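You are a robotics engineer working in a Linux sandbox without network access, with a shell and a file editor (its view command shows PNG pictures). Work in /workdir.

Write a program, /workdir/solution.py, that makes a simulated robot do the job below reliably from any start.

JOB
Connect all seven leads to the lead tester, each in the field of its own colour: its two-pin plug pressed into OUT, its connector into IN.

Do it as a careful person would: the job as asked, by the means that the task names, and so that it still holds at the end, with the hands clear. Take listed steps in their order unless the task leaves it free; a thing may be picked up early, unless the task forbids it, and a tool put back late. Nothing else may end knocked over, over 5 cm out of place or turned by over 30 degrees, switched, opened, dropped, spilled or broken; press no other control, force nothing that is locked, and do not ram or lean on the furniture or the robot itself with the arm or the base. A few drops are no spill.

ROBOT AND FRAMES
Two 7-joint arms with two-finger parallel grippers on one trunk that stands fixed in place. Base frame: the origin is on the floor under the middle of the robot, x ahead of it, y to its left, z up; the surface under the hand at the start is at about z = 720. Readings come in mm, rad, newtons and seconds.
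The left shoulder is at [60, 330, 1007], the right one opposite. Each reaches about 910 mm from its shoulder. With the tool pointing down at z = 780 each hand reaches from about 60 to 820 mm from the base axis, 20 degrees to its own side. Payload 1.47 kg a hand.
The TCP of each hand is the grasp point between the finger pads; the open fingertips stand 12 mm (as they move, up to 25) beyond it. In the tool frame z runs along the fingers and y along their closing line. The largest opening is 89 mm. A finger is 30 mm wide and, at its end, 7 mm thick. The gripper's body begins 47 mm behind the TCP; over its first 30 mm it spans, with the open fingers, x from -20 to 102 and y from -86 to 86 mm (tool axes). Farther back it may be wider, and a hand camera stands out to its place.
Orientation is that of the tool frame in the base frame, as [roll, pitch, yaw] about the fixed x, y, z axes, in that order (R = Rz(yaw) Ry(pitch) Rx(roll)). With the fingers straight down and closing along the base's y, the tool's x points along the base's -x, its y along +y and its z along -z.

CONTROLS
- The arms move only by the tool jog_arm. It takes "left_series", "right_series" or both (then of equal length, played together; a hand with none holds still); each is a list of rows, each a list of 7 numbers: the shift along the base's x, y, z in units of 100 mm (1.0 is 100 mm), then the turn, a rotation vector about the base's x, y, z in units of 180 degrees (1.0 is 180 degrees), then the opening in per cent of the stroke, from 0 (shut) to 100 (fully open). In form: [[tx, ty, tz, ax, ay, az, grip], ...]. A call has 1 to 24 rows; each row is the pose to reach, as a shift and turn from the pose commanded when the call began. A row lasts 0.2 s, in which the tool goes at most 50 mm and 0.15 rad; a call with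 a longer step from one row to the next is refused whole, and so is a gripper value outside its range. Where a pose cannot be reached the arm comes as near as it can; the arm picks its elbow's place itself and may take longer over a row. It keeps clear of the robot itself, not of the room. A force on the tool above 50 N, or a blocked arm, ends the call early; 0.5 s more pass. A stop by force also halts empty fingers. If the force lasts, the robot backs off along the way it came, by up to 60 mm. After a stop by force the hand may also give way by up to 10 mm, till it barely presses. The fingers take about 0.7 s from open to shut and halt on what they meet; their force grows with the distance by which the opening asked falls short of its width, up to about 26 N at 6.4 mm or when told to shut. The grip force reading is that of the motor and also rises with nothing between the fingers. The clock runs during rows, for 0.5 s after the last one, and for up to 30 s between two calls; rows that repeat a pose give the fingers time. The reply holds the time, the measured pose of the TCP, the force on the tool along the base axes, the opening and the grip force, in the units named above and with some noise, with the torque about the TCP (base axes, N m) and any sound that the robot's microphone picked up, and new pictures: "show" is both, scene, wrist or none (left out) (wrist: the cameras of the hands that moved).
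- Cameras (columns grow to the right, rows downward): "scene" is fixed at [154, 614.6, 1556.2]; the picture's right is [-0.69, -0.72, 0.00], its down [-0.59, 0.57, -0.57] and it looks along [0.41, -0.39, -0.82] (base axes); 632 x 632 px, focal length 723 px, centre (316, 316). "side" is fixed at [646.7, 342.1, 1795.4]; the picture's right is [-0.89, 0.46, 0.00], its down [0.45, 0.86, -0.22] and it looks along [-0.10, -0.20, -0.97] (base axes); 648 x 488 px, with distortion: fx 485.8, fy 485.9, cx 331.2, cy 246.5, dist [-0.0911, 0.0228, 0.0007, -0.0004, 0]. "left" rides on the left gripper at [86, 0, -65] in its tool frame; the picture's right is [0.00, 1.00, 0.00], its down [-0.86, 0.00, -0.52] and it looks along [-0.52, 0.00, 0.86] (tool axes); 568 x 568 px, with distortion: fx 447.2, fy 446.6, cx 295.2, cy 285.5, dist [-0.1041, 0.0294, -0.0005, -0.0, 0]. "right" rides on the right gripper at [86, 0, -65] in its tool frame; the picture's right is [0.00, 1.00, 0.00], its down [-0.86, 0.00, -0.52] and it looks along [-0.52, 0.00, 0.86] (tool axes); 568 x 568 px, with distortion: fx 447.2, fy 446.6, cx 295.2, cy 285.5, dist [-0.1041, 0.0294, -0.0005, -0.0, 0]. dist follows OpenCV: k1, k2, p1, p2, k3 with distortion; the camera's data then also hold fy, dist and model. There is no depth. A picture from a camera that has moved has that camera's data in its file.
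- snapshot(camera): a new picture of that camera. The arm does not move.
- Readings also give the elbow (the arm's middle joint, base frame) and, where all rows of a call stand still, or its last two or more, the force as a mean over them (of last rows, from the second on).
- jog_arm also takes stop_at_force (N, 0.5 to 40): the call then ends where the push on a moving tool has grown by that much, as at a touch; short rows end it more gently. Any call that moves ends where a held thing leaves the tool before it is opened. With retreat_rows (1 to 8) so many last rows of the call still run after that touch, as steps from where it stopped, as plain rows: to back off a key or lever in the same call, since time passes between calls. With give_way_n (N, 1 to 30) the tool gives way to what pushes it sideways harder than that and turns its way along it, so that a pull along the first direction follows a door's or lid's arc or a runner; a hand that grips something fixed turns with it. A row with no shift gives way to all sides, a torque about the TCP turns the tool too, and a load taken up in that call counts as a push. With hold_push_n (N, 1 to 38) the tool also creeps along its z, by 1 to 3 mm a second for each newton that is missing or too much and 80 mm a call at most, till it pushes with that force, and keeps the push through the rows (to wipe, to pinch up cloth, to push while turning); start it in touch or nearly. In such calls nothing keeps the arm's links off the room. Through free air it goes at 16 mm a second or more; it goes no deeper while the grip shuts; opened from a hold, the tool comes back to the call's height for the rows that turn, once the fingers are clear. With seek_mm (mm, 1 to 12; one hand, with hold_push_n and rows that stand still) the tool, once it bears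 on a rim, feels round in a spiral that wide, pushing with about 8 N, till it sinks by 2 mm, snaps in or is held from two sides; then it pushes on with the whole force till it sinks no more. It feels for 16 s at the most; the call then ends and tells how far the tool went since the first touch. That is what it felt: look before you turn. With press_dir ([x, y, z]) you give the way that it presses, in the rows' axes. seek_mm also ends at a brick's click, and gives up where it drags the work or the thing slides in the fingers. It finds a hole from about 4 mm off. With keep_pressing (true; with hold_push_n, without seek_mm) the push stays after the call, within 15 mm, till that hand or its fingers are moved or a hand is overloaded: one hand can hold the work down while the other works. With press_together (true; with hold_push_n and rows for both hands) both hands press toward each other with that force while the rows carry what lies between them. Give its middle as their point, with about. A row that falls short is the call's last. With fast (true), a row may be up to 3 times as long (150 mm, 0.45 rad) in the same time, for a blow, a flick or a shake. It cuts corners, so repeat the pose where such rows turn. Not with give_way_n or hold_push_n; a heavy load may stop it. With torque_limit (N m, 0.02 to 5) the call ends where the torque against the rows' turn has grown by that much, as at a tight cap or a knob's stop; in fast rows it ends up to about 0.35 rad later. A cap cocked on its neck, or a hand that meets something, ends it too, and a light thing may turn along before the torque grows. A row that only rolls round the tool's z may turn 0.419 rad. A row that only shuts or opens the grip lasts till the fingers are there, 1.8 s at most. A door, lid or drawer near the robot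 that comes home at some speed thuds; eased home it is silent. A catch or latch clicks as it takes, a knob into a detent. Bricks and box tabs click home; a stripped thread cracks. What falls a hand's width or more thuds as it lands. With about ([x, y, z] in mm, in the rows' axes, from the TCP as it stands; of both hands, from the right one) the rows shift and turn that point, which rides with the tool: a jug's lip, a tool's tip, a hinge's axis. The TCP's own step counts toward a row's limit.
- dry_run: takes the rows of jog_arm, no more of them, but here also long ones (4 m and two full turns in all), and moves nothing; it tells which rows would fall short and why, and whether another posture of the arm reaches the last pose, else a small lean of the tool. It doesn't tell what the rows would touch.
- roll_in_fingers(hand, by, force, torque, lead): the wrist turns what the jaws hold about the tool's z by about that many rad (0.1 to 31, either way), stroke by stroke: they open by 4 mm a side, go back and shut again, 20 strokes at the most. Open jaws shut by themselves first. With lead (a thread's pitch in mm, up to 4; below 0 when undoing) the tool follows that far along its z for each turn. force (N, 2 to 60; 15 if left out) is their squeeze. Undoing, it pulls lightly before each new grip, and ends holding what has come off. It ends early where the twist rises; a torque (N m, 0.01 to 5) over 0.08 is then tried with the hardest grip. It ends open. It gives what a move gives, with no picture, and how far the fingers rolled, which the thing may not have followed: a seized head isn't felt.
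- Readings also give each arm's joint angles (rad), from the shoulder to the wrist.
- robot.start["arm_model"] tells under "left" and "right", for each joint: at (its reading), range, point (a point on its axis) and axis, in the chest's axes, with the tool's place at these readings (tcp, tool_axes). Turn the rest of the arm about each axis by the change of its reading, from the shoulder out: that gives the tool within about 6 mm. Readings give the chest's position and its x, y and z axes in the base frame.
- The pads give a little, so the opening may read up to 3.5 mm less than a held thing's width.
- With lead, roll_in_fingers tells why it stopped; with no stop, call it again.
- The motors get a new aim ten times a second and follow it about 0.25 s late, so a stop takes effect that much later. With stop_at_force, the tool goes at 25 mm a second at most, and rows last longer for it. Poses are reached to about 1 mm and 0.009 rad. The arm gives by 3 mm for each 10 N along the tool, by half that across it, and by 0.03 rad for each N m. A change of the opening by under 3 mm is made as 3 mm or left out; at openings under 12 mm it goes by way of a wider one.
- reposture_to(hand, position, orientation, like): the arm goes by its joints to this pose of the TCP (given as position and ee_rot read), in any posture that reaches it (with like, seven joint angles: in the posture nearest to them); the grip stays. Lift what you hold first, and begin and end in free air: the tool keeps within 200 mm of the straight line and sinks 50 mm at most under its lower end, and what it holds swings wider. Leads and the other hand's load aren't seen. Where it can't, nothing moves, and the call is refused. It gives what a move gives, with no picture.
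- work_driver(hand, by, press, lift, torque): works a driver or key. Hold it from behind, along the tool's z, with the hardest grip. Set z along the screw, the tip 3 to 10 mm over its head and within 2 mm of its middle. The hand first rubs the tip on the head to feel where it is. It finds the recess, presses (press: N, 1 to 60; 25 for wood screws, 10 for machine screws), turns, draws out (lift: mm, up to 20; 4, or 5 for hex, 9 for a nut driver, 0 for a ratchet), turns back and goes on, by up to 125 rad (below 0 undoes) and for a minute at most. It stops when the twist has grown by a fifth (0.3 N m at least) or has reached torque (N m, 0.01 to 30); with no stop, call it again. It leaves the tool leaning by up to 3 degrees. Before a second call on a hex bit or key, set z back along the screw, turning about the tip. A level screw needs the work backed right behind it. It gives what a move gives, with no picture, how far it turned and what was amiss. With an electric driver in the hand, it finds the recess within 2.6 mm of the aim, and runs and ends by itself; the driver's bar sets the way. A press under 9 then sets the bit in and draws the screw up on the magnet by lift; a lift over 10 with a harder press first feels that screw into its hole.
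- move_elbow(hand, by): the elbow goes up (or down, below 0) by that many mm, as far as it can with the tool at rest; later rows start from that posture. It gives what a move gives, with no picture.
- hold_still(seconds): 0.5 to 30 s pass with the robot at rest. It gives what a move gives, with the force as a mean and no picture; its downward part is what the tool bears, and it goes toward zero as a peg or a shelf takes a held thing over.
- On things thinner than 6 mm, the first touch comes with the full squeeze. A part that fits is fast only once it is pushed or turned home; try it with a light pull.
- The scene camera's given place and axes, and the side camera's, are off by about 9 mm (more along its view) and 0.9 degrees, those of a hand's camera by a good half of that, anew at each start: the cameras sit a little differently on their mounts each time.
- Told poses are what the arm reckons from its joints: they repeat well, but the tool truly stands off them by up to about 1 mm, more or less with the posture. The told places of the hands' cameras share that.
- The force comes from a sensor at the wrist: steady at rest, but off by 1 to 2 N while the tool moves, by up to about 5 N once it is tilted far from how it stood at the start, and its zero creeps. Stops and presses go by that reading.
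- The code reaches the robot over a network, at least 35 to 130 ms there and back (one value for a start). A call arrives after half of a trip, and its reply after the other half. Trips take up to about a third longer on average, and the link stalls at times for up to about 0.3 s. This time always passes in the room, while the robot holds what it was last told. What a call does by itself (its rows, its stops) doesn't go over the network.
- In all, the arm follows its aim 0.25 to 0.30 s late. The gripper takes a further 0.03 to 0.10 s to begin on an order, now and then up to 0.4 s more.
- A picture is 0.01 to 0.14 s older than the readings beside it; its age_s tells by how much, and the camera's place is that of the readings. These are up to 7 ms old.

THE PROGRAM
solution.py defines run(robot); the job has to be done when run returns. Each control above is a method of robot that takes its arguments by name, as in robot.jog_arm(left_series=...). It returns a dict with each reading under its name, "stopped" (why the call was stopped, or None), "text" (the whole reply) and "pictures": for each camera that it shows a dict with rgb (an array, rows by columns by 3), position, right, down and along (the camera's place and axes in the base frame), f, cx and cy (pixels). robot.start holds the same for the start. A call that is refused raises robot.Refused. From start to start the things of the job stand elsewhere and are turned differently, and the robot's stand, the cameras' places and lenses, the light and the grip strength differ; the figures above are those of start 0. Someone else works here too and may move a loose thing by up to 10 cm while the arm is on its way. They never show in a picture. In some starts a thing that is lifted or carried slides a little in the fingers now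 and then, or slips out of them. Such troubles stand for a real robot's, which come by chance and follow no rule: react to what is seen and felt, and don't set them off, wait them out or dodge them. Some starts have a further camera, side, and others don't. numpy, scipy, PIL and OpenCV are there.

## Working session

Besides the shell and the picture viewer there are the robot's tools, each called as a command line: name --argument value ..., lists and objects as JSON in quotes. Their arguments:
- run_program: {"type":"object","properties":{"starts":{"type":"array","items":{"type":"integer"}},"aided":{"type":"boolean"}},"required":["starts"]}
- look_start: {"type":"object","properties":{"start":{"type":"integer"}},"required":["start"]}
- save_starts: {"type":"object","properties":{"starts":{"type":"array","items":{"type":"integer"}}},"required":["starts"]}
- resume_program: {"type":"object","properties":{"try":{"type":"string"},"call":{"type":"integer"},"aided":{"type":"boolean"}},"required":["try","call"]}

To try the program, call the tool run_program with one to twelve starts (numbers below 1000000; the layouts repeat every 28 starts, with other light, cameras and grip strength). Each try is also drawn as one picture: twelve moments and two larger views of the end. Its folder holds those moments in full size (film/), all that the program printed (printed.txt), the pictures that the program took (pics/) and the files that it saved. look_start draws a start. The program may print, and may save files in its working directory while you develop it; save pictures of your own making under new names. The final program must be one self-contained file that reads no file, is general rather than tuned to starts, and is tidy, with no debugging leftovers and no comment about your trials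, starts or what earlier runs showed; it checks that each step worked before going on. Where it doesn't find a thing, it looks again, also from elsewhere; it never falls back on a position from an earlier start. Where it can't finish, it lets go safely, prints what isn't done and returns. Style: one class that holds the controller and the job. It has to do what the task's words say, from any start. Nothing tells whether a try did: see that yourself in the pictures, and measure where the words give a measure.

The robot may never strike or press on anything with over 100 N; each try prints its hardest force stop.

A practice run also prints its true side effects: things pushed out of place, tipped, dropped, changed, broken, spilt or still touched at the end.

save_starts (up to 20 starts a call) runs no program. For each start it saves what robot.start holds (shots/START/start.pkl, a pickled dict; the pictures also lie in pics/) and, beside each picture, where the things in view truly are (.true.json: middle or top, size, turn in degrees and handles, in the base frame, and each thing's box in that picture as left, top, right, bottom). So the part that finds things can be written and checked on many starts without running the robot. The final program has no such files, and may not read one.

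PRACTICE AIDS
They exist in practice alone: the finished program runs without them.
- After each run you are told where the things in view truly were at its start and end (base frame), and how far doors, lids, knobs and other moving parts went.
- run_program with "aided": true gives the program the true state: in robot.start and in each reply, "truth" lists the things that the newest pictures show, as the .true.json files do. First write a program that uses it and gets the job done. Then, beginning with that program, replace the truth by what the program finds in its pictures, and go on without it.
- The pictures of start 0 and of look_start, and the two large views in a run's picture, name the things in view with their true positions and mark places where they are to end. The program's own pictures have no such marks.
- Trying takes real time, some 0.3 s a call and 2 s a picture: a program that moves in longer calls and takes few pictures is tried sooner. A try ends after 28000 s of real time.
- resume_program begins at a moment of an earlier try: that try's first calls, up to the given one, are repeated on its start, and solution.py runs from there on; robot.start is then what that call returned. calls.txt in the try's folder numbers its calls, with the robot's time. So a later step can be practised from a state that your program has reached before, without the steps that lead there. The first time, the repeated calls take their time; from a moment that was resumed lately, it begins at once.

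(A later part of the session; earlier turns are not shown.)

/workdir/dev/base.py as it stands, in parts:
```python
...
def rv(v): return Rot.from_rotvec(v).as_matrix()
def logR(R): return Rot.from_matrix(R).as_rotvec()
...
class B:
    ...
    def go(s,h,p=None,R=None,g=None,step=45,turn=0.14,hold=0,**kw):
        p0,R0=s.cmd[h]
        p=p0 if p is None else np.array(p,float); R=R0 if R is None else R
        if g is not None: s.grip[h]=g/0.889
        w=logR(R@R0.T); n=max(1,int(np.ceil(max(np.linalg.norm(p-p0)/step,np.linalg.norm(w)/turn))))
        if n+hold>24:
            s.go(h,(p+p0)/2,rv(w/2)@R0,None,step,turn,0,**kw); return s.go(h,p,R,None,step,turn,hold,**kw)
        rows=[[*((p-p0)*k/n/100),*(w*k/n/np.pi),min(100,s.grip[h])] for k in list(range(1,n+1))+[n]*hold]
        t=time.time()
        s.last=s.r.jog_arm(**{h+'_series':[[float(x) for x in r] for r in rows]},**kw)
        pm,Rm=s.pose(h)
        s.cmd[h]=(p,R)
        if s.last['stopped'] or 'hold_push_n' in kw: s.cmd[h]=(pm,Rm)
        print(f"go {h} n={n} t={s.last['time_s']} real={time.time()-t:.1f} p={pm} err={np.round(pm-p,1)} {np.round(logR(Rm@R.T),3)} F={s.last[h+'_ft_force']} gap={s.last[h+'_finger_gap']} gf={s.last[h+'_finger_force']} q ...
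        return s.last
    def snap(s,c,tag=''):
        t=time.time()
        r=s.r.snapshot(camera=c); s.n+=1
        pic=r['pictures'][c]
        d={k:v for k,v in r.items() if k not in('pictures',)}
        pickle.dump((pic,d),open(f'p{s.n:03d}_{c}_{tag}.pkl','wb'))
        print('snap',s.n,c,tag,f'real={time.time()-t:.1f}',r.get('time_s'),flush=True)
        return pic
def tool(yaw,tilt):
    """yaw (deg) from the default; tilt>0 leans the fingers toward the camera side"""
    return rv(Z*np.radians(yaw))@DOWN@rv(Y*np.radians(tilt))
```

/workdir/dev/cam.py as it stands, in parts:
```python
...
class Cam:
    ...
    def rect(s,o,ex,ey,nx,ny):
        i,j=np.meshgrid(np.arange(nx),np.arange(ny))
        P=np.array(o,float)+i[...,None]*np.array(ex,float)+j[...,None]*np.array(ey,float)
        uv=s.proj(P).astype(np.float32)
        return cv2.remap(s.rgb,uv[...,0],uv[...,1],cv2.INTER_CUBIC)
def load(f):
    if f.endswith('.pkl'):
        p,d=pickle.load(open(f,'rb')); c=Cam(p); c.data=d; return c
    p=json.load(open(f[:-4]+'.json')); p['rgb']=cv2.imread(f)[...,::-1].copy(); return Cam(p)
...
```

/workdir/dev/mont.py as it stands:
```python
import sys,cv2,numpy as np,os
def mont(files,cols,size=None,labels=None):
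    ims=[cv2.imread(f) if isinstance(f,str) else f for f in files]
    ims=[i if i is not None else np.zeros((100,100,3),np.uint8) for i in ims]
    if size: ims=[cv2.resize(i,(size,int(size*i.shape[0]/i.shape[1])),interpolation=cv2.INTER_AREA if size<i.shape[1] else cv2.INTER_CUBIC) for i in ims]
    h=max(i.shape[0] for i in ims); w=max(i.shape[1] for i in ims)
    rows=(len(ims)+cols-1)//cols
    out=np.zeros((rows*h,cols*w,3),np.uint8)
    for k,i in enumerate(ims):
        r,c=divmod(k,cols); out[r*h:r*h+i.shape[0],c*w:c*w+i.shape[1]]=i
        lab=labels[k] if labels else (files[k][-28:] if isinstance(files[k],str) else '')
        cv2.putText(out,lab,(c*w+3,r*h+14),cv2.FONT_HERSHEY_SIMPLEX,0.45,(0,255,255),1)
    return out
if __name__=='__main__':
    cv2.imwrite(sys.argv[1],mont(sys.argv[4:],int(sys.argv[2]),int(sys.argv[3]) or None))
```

View /workdir/view/a.png

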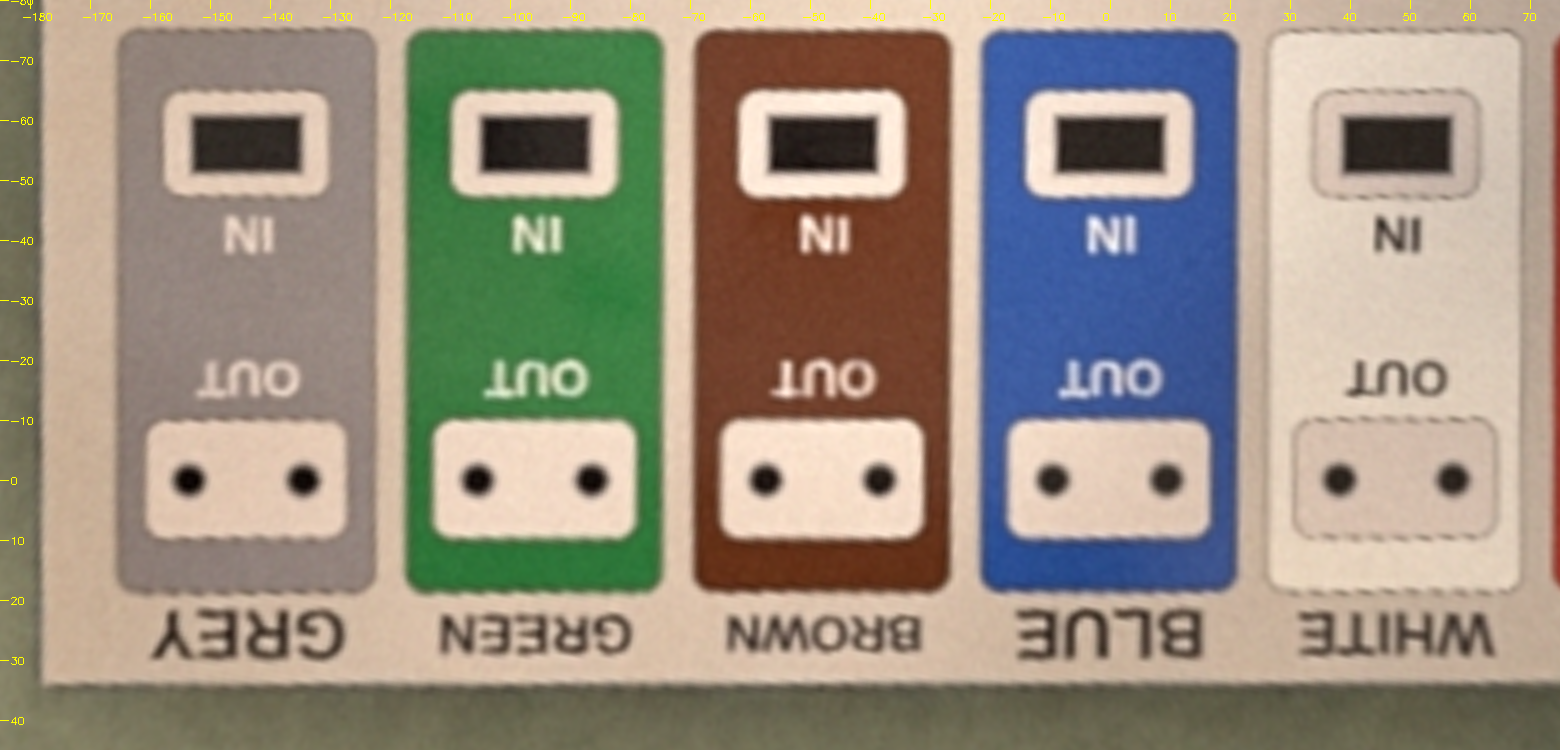

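View /workdir/view/b.png

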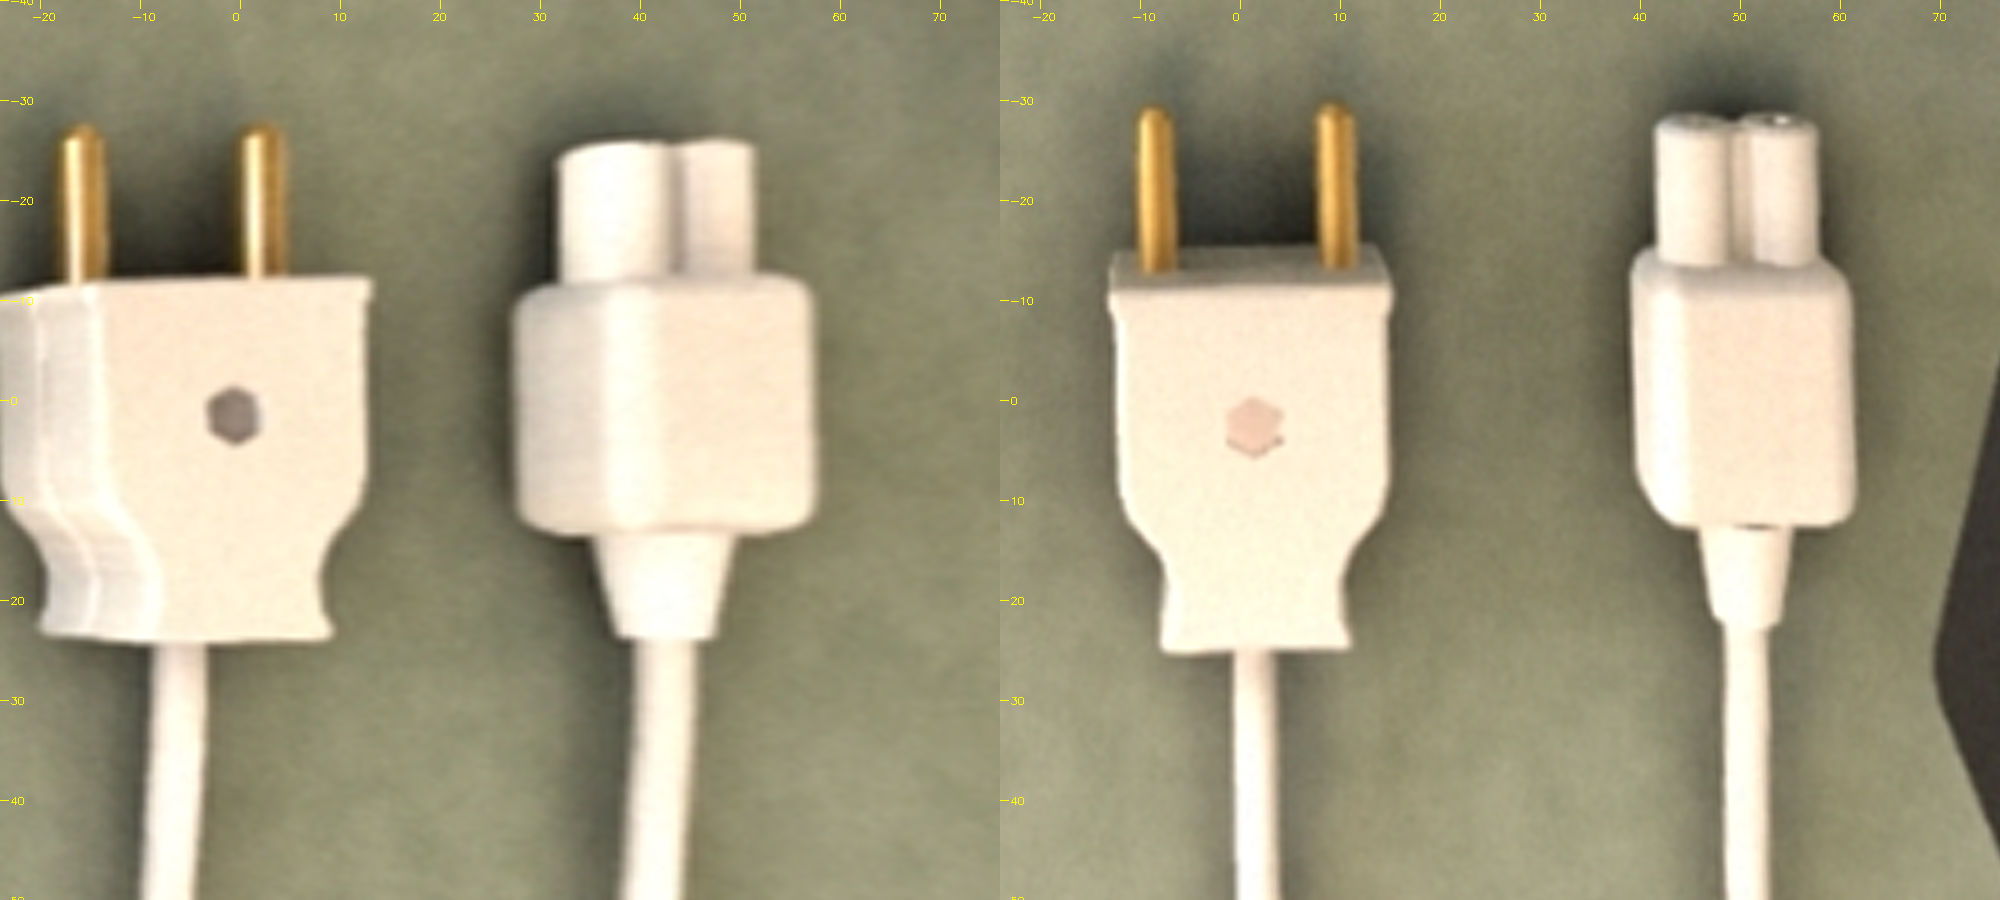

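```bash
cd /workdir; python3 - <<'E'
import re
s=open('dev/base.py').read()
s=s.replace("if s.last['stopped'] or 'hold_push_n' in kw:","if s.last['stopped'] or 'hold_push_n' in kw or np.linalg.norm(pm-p)>4 or np.linalg.norm(logR(Rm@R.T))>0.03:")
s+='''
def frame(x,z):
    x=np.array(x,float); z=np.array(z,float); return np.c_[x,np.cross(z,x),z]
def grasp(c,d,n,a,s0,h0,tip=24.8):
    """c: part centre, d: its axis, n: its upper face; corner of finger at (s0,h0)"""
    a=np.radians(a); z=d*np.sin(a)-n*np.cos(a); x=d*np.cos(a)+n*np.sin(a)
    return np.array(c,float)+s0*d+h0*n+15*x-tip*z, frame(x,z)
'''
open('dev/base.py','w').write(s)
E
cat > dev/e2.py <<'E'
def run(robot):
    b=B(robot)
    b.go('left',[400,420,1050])
    d=rv(Z*np.radians(1))@Y; c=np.array([449,-100,727.5]); a=55
    p,R=grasp(c,d,Z,a,-7,-6)
    b.go('right',p+[0,0,120],R,g=45); b.snap('right','pre')
    b.go('right',p+[0,0,20],R); b.snap('right','pre')
    b.go('right',p,R,stop_at_force=8); b.snap('right','at')
    b.go('right',g=0); b.snap('right','grip'); b.snap('scene');b.snap('side')
    b.go('right',p+[0,0,100],R,step=20); b.snap('right','lift'); b.snap('side')
    t=np.radians(9.5); u=rv(Z*t)@X; v=rv(Z*t)@Y
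    o=np.array([583.5,147.3,764])+48*v
    p,R=grasp(o+[0,0,27+60],-Z,-u,a,-7,-6)
    b.go('right',[430,50,860],R,step=20); b.snap('right','carry'); b.snap('side'); b.snap('scene')
    b.go('right',p,R,step=20); b.snap('right','carry'); b.snap('side'); b.snap('scene')
    b.go('right',p-[0,0,55],R,step=20); b.snap('right','above'); b.snap('side')
    b.go('right',p-[0,0,66],R,step=2,stop_at_force=3); b.snap('right','touch')
    r=b.go('right',hold=3,hold_push_n=25,seek_mm=5,press_dir=[0,0,-1]); print(r['text']); b.snap('right','seek')
    b.go('left',[560,400,860],frame([0,0,1],[0,-1,0])@rv(Y*0.0)); b.snap('left','hand')
    b.go('right',g=40); b.snap('right','open')
    p,R=b.cmd['right']
    b.go('right',p-R[:,2]*60,step=15); b.snap('right','back'); b.snap('side'); b.snap('scene'); b.snap('left')
    b.go('right',[450,-100,950],tool(0,0)); b.snap('side'); b.snap('scene'); b.snap('left')
E
cat dev/base.py dev/e2.py > solution.py
```

```text
(no output)
```

run_program --starts '[0]' --aided true

```text
start 0: the program ran to its end; ended at 39 s after 42 calls; force stops 0; side effects: none; picture: runs/004_start0/film.png
truly, at the start (base frame, mm): black lead middle [629.0, -224.0, 723.0]; black lead plug middle [604.0, -115.0, 727.0], turned 0.0 degrees; black lead connector middle [656.0, -117.0, 727.0], turned 0.0 degrees; red lead middle [720.0, 462.0, 723.0]; red lead plug middle [767.0, 360.0, 727.0], turned -142.0 degrees; red lead connector middle [806.0, 393.0, 727.0], turned -142.0 degrees; white lead middle [477.0, -208.0, 723.0]; white lead plug middle [449.0, -100.0, 727.0], turned 1.0 degrees; white lead connector middle [501.0, -101.0, 727.0], turned 1.0 degrees; blue lead middle [368.0, 503.0, 723.0]; blue lead plug middle [403.0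, 397.0, 727.0], turned -148.0 degrees; blue lead connector middle [447.0, 426.0, 727.0], turned -148.0 degrees; brown lead middle [802.0, 78.0, 723.0]; brown lead plug middle [758.0, 181.0, 727.0], turned 10.0 degrees; brown lead connector middle [809.0, 188.0, 727.0], turned 10.0 degrees; green lead middle [695.0, 386.0, 723.0]
truly, at the end (base frame, mm): black lead middle [629.0, -224.0, 723.0]; black lead plug middle [604.0, -115.0, 727.0], turned 0.0 degrees; black lead connector middle [656.0, -117.0, 727.0], turned 0.0 degrees; red lead middle [720.0, 462.0, 723.0]; red lead plug middle [767.0, 360.0, 727.0], turned -142.0 degrees; red lead connector middle [806.0, 393.0, 727.0], turned -142.0 degrees; white lead middle [558.0, 189.0, 802.0]; white lead plug middle [572.0, 193.0, 792.0], turned 100.0 degrees; white lead connector middle [477.0, 75.0, 743.0], turned 74.0 degrees; blue lead middle [368.0, 503.0, 723.0]; blue lead plug middle [403.0, 397.0, 727.0], turned -148.0 degrees; blue lead connector middle [447.0, 426.0, 727.0], turned -148.0 degrees; brown lead middle [802.0, 78.0, 723.0]; brown lead plug middle [758.0, 181.0, 727.0], turned 10.0 degrees; brown lead connector middle [809.0, 188.0, 727.0], turned 10.0 degrees; green lead middle [695.0, 386.0, 723.0]
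g as the tool got
snap 17 right touch real=0.5 None
go right n=1 t=30.4 real=8.5 p=[549.7 189.4 805.8] err=[ -5.9  -1.6 -13.6] [ 0.004 -0.09  -0.004] F=[1.7, -1.8, -0.1] gap=28.1 gf=26.2 q=[0.798, 0.791, 0.117, 1.536, -1.192, 0.562, -1.477] stop=stopped in row 4 (right hand): it sank and bears again, or is held from two sides; the commanded pose is now the measured one
time_s: 30.4
left_position: [399.8, 419.9, 1049.7]
left_ee_rot: [-3.141, 0.002, 3.141]
left_ft_force: [0.1, -0.3, 0.0]
left_mean force: [0.08, -0.24, -0.11]
left_wrist_torque: [0.04, 0.03, 0.0]
left_finger_gap: 88.9
left_finger_force: 0.2
left_joint angles: [0.941, -0.782, -0.841, 2.187, -0.553, 1.543, -2.854]
left_elbow: [-15.1, 500.0, 1240.0]
right_position: [549.7, 189.4, 805.8]
right_ee_rot: [-3.128, 0.707, -2.974]
right_ft_force: [1.7, -1.8, -0.1]
right_mean force: [0.35, -2.51, 7.85]
right_wrist_torque: [0.22, -0.06, 0.11]
right_finger_gap: 28.1
right_finger_force: 26.2
right_joint angles: [0.798, 0.791, 0.117, 1.536, -1.192, 0.562, -1.477]
right_elbow: [227.0, -150.9, 1176.0]
right joints allow a turn about the tool's z of: [5.934, -1.571]
the right tool went since the first touch: [-6.0, -1.7, -13.7]
chest position: [-0.0, 0.1, 1006.9]
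chest axes: [[1.0, 0.0, 0.0], [0.0, 1.0, 0.0], [0.0, 0.0, 1.0]]
stopped in row 4 (right hand): it sank and bears again, or is held from two sides; the commanded pose is now the measured one
snap 18 right seek real=0.7 None
go left n=15 t=34.1 real=2.1 p=[559.1 399.8 859.7] err=[-0.9 -0.2 -0.3] [-0.004  0.001 -0.005] F=[-0.4, -0.6, -0.4] gap=88.9 gf=0.1 q=[1.862, -1.309, -2.155, 1.525, 0.377, 1.517, -2.119] stop=None
snap 19 left hand real=1.5 None
go right n=1 t=35.2 real=0.7 p=[549.6 189.4 805.6] err=[-0.1  0.  -0.2] [-0.    -0.     0.002] F=[0.9, -1.4, -1.6] gap=40.0 gf=0.1 q=[0.798, 0.791, 0.117, 1.538, -1.194, 0.562, -1.477] stop=None
snap 20 right open real=0.6 None
go right n=5 t=36.8 real=0.7 p=[511.  183.9 850.8] err=[-0.1  0.2 -0.6] [-0.    -0.     0.002] F=[1.0, -1.3, -1.7] gap=40.0 gf=0.1 q=[0.813, 0.625, 0.152, 1.684, -1.162, 0.611, -1.473] stop=None
snap 21 right back real=0.7 None
snap 22 side  real=0.5 None
snap 23 scene  real=0.5 None
snap 24 left  real=0.5 None
go right n=7 t=39.1 real=0.6 p=[448.9 -99.  949.9] err=[-1.1  1.  -0.1] [ 0.004 -0.01   0.004] F=[-0.2, -0.5, 0.6] gap=40.0 gf=0.0 q=[0.199, -0.049, 0.333, 2.147, 0.016, 1.03, -2.621] stop=None
snap 25 side  real=0.5 None
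snap 26 scene  real=0.5 None
snap 27 left  real=0.6 None
```

```bash
cd /workdir; grep "^go" runs/004_start0/printed.txt | cut -c1-330; python3 dev/mont.py view/a.png 4 480 $(ls runs/004_start0/pics/*right.png | tail -n +3);  python3 dev/mont.py view/b.png 3 600 $(ls runs/004_start0/pics/*{scene,left}.png | grep -v 000_)
```

```text
go left n=5 t=1.8 real=0.5 p=[ 400.1  420.4 1049.9] err=[ 0.1  0.4 -0.1] [-0.002  0.    -0.   ] F=[-0.1, -0.3, 0.0] gap=88.9 gf=0.1 q=[0.942, -0.78, -0.845, 2.183, -0.553, 1.543, -2.855] stop=None
go right n=13 t=5.3 real=0.9 p=[ 448.9 -119.1  867.6] err=[-0.4 -0.4 -0.4] [-0.002  0.001 -0.002] F=[2.1, -0.1, -2.7] gap=45.2 gf=0.1 q=[-0.11, 0.112, 0.234, 2.426, 1.246, 1.002, -2.403] stop=None
go right n=3 t=6.6 real=0.4 p=[ 448.9 -119.   767.8] err=[-0.4 -0.3 -0.2] [ 0.     0.001 -0.001] F=[2.0, -0.4, -2.6] gap=45.2 gf=0.1 q=[-0.099, 0.415, 0.239, 2.365, 1.365, 0.883, -2.667] stop=None
go right n=1 t=8.0 real=0.5 p=[ 449.1 -118.9  747.7] err=[-0.2 -0.2 -0.3] [-0.002  0.001 -0.002] F=[1.8, -0.4, -2.7] gap=45.2 gf=0.0 q=[-0.096, 0.48, 0.237, 2.342, 1.388, 0.862, -2.716] stop=None
go right n=1 t=9.6 real=0.6 p=[ 449.  -118.9  747.8] err=[-0.3 -0.2 -0.2] [-0.002  0.001 -0.002] F=[1.7, -0.2, -2.7] gap=28.1 gf=25.7 q=[-0.096, 0.48, 0.237, 2.342, 1.388, 0.862, -2.716] stop=None
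go right n=5 t=11.4 real=1.0 p=[ 448.9 -118.6  847.9] err=[-0.4  0.1 -0.1] [-0.002  0.002 -0.   ] F=[1.4, -0.2, -3.1] gap=28.1 gf=25.4 q=[-0.11, 0.168, 0.239, 2.421, 1.269, 0.974, -2.456] stop=None
go right n=16 t=15.4 real=3.4 p=[429.7  50.4 860.3] err=[-0.3  0.4  0.3] [-0.001  0.002 -0.001] F=[0.6, -1.2, -1.9] gap=28.1 gf=26.0 q=[0.648, 0.183, 0.209, 2.281, -1.175, 0.44, -1.431] stop=None
go right n=10 t=18.3 real=2.4 p=[554.9 191.  869.8] err=[-0.4 -0.3  0.1] [-0.     0.004 -0.002] F=[0.8, -1.2, -1.7] gap=28.1 gf=26.2 q=[0.684, 0.712, 0.265, 1.491, -0.958, 0.679, -1.772] stop=None
go right n=3 t=19.7 real=1.1 p=[555.8 191.1 819.5] err=[ 0.5 -0.2  4.8] [ 0.001 -0.005 -0.003] F=[-0.2, -3.5, 4.2] gap=28.1 gf=25.8 q=[0.716, 0.794, 0.213, 1.487, -1.035, 0.609, -1.674] stop=None
go right n=8 t=20.9 real=0.7 p=[555.6 191.  819.4] err=[ 0.3 -0.3 15.7] [ 0.002 -0.007 -0.003] F=[0.7, -1.6, -0.5] gap=28.1 gf=25.6 q=[0.717, 0.792, 0.211, 1.489, -1.04, 0.607, -1.669] stop=stopped in row 3 (right hand): the force on the tool changed by as much as was asked; the commanded pose now lies on the row's line, as far 
go right n=1 t=30.4 real=8.5 p=[549.7 189.4 805.8] err=[ -5.9  -1.6 -13.6] [ 0.004 -0.09  -0.004] F=[1.7, -1.8, -0.1] gap=28.1 gf=26.2 q=[0.798, 0.791, 0.117, 1.536, -1.192, 0.562, -1.477] stop=stopped in row 4 (right hand): it sank and bears again, or is held from two sides; the commanded pose is now the measured one
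go left n=15 t=34.1 real=2.1 p=[559.1 399.8 859.7] err=[-0.9 -0.2 -0.3] [-0.004  0.001 -0.005] F=[-0.4, -0.6, -0.4] gap=88.9 gf=0.1 q=[1.862, -1.309, -2.155, 1.525, 0.377, 1.517, -2.119] stop=None
go right n=1 t=35.2 real=0.7 p=[549.6 189.4 805.6] err=[-0.1  0.  -0.2] [-0.    -0.     0.002] F=[0.9, -1.4, -1.6] gap=40.0 gf=0.1 q=[0.798, 0.791, 0.117, 1.538, -1.194, 0.562, -1.477] stop=None
go right n=5 t=36.8 real=0.7 p=[511.  183.9 850.8] err=[-0.1  0.2 -0.6] [-0.    -0.     0.002] F=[1.0, -1.3, -1.7] gap=40.0 gf=0.1 q=[0.813, 0.625, 0.152, 1.684, -1.162, 0.611, -1.473] stop=None
go right n=7 t=39.1 real=0.6 p=[448.9 -99.  949.9] err=[-1.1  1.  -0.1] [ 0.004 -0.01   0.004] F=[-0.2, -0.5, 0.6] gap=40.0 gf=0.0 q=[0.199, -0.049, 0.333, 2.147, 0.016, 1.03, -2.621] stop=None
```

View /workdir/view/a.png

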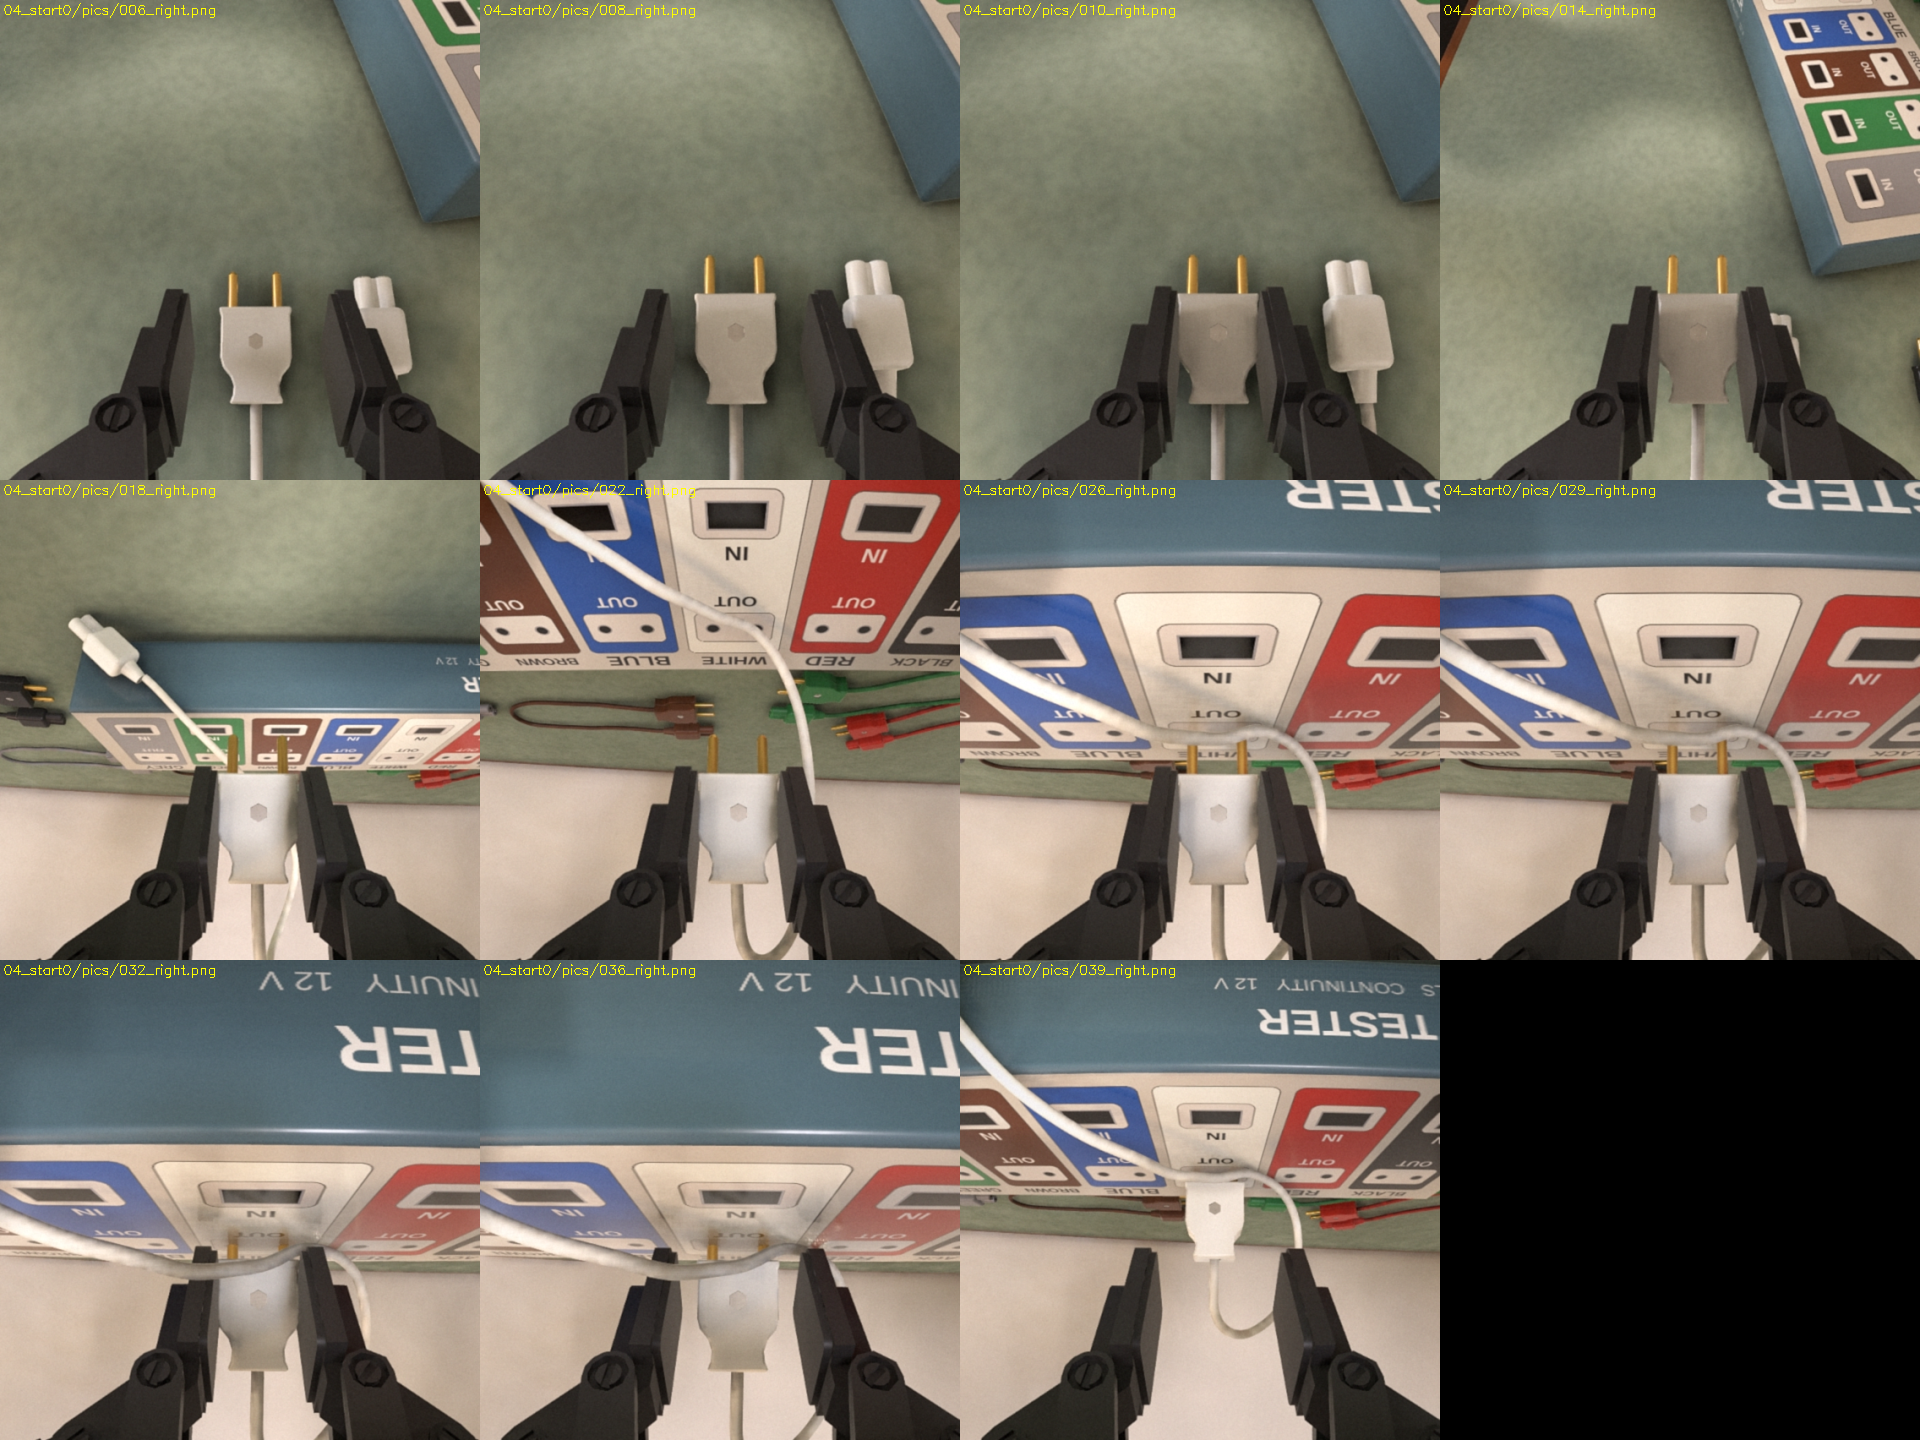

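View /workdir/view/b.png

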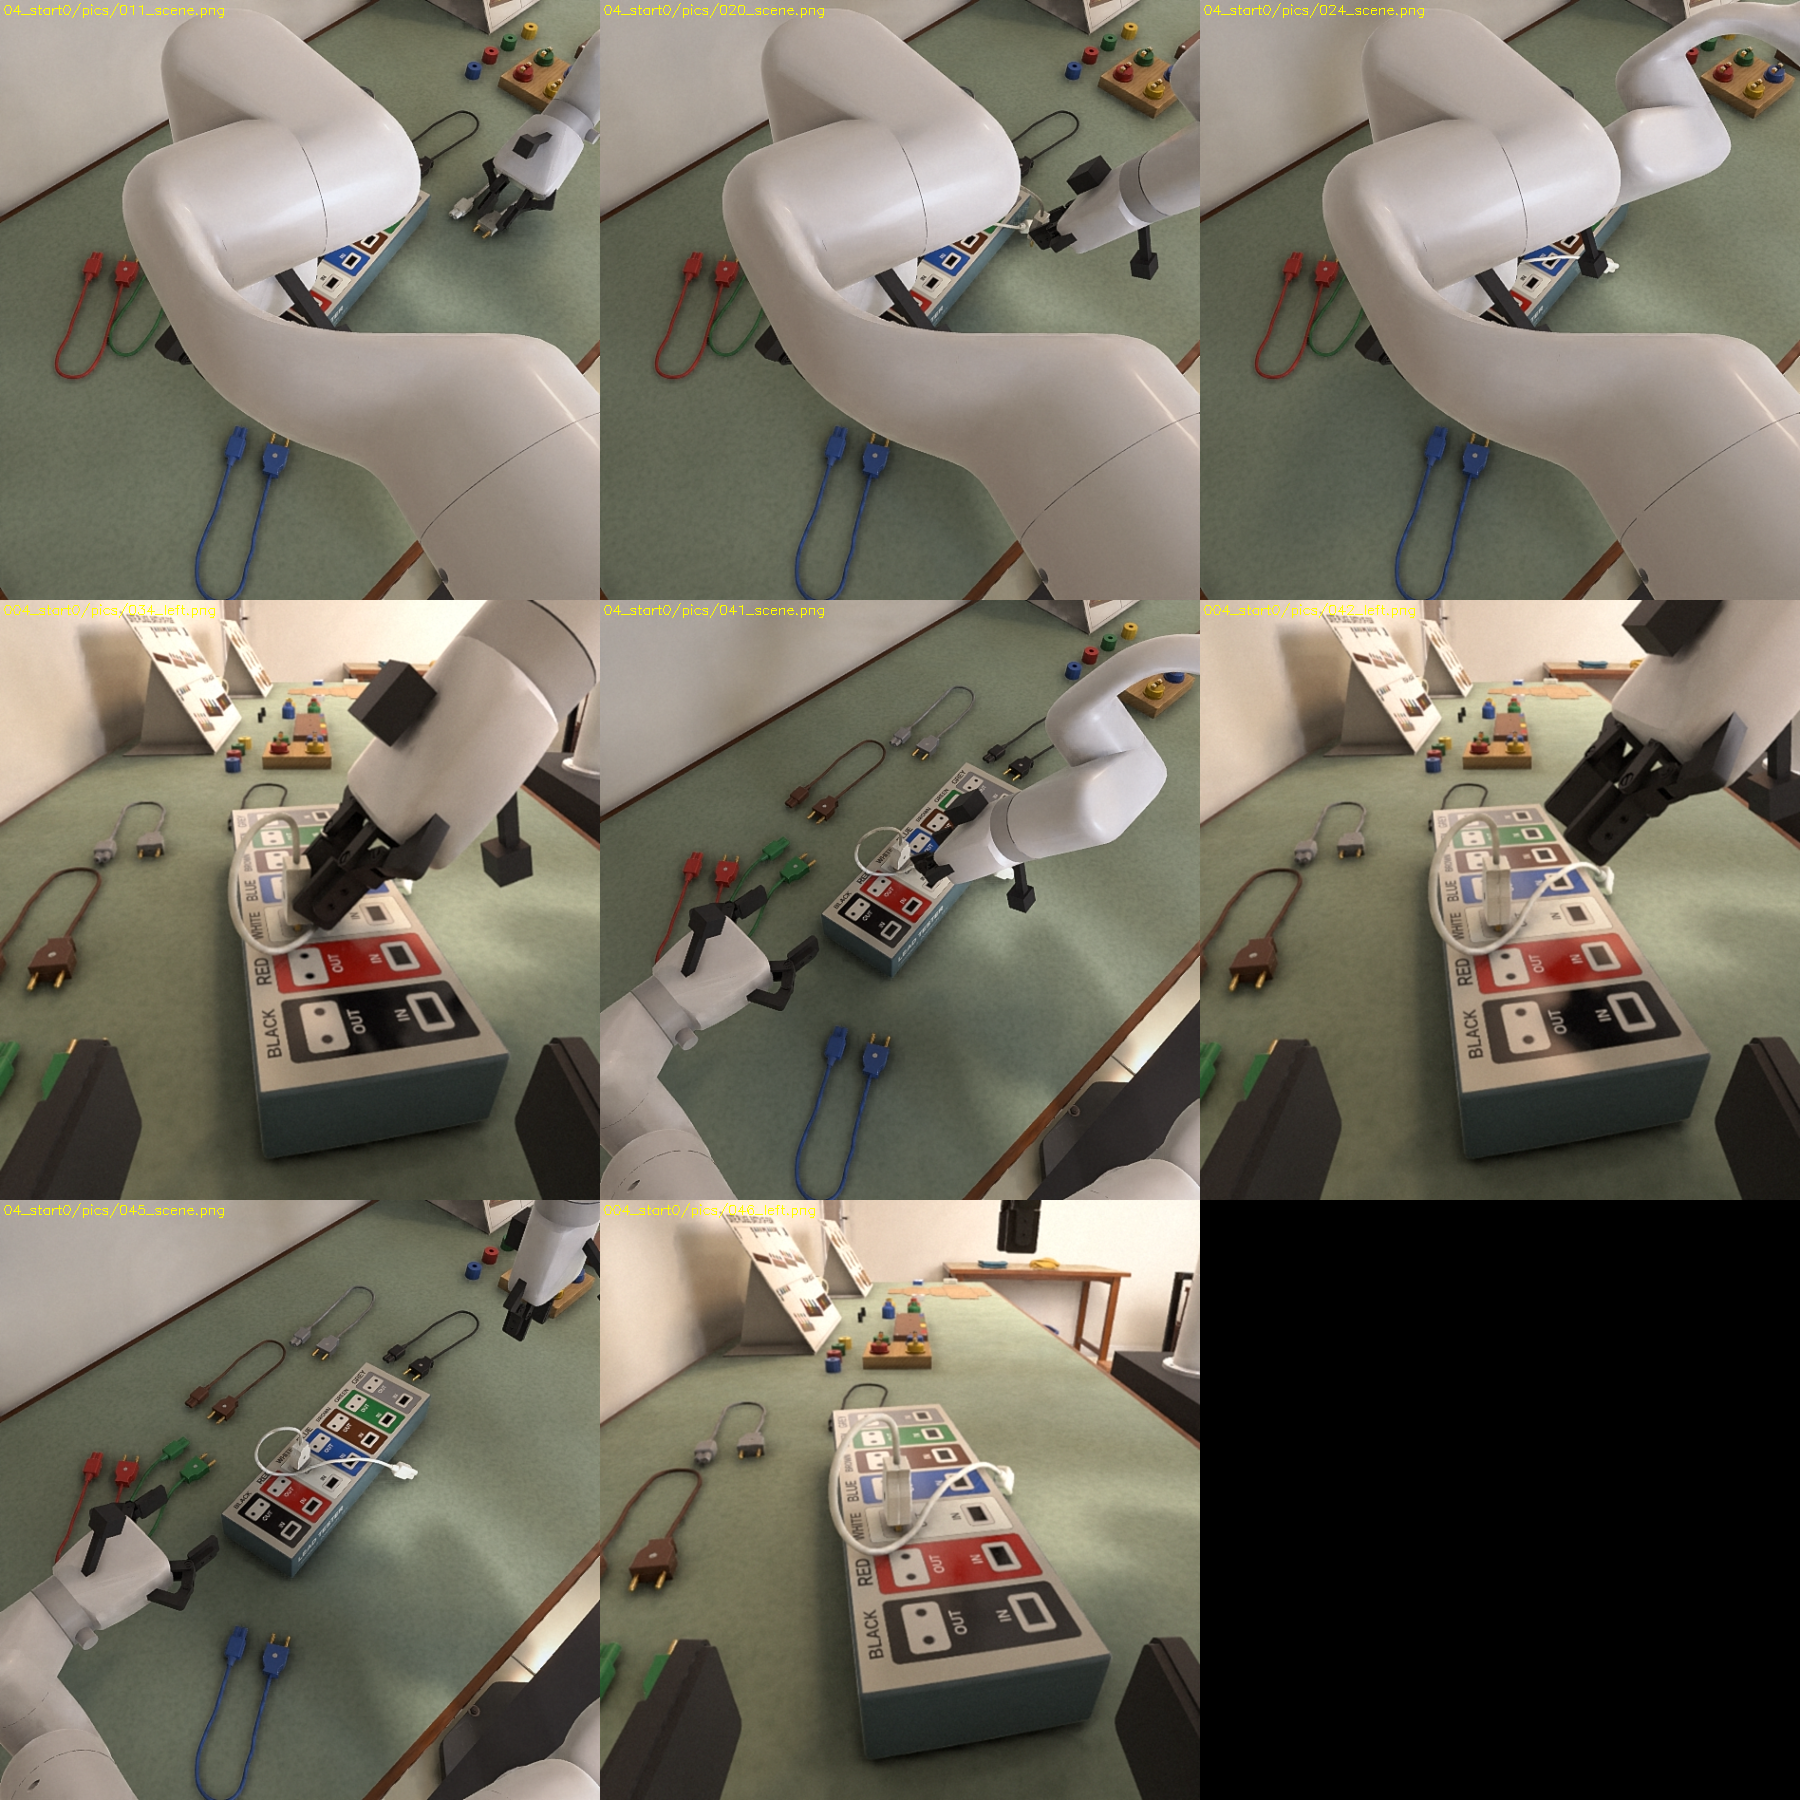

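```bash
cd /workdir; cat > dev/m3.py <<'E'
import sys; sys.path.insert(0,'dev')
from cam import *
from mont import mont
ims=[]
for s in range(28):
    c=load(f'shots/{s}/pics/000_side.png')
    k=4.0
    im=c.rect([1200,1000,720],[0,-k,0],[-k,0,0],int(1700/k),int(1150/k))[...,::-1].copy()
    for x in range(200,1200,200): cv2.line(im,(0,int((1200-x)/k)),(500,int((1200-x)/k)),(0,255,255),1)
    for y in range(-600,1000,200): cv2.line(im,(int((1000-y)/k),0),(int((1000-y)/k),500),(0,255,255) if y else (0,0,255),1)
    ims.append(im)
cv2.imwrite('view/a.png',mont(ims[:20],4,labels=[str(i) for i in range(20)]))
E
python3 dev/m3.py
```

```text
(no output)
```

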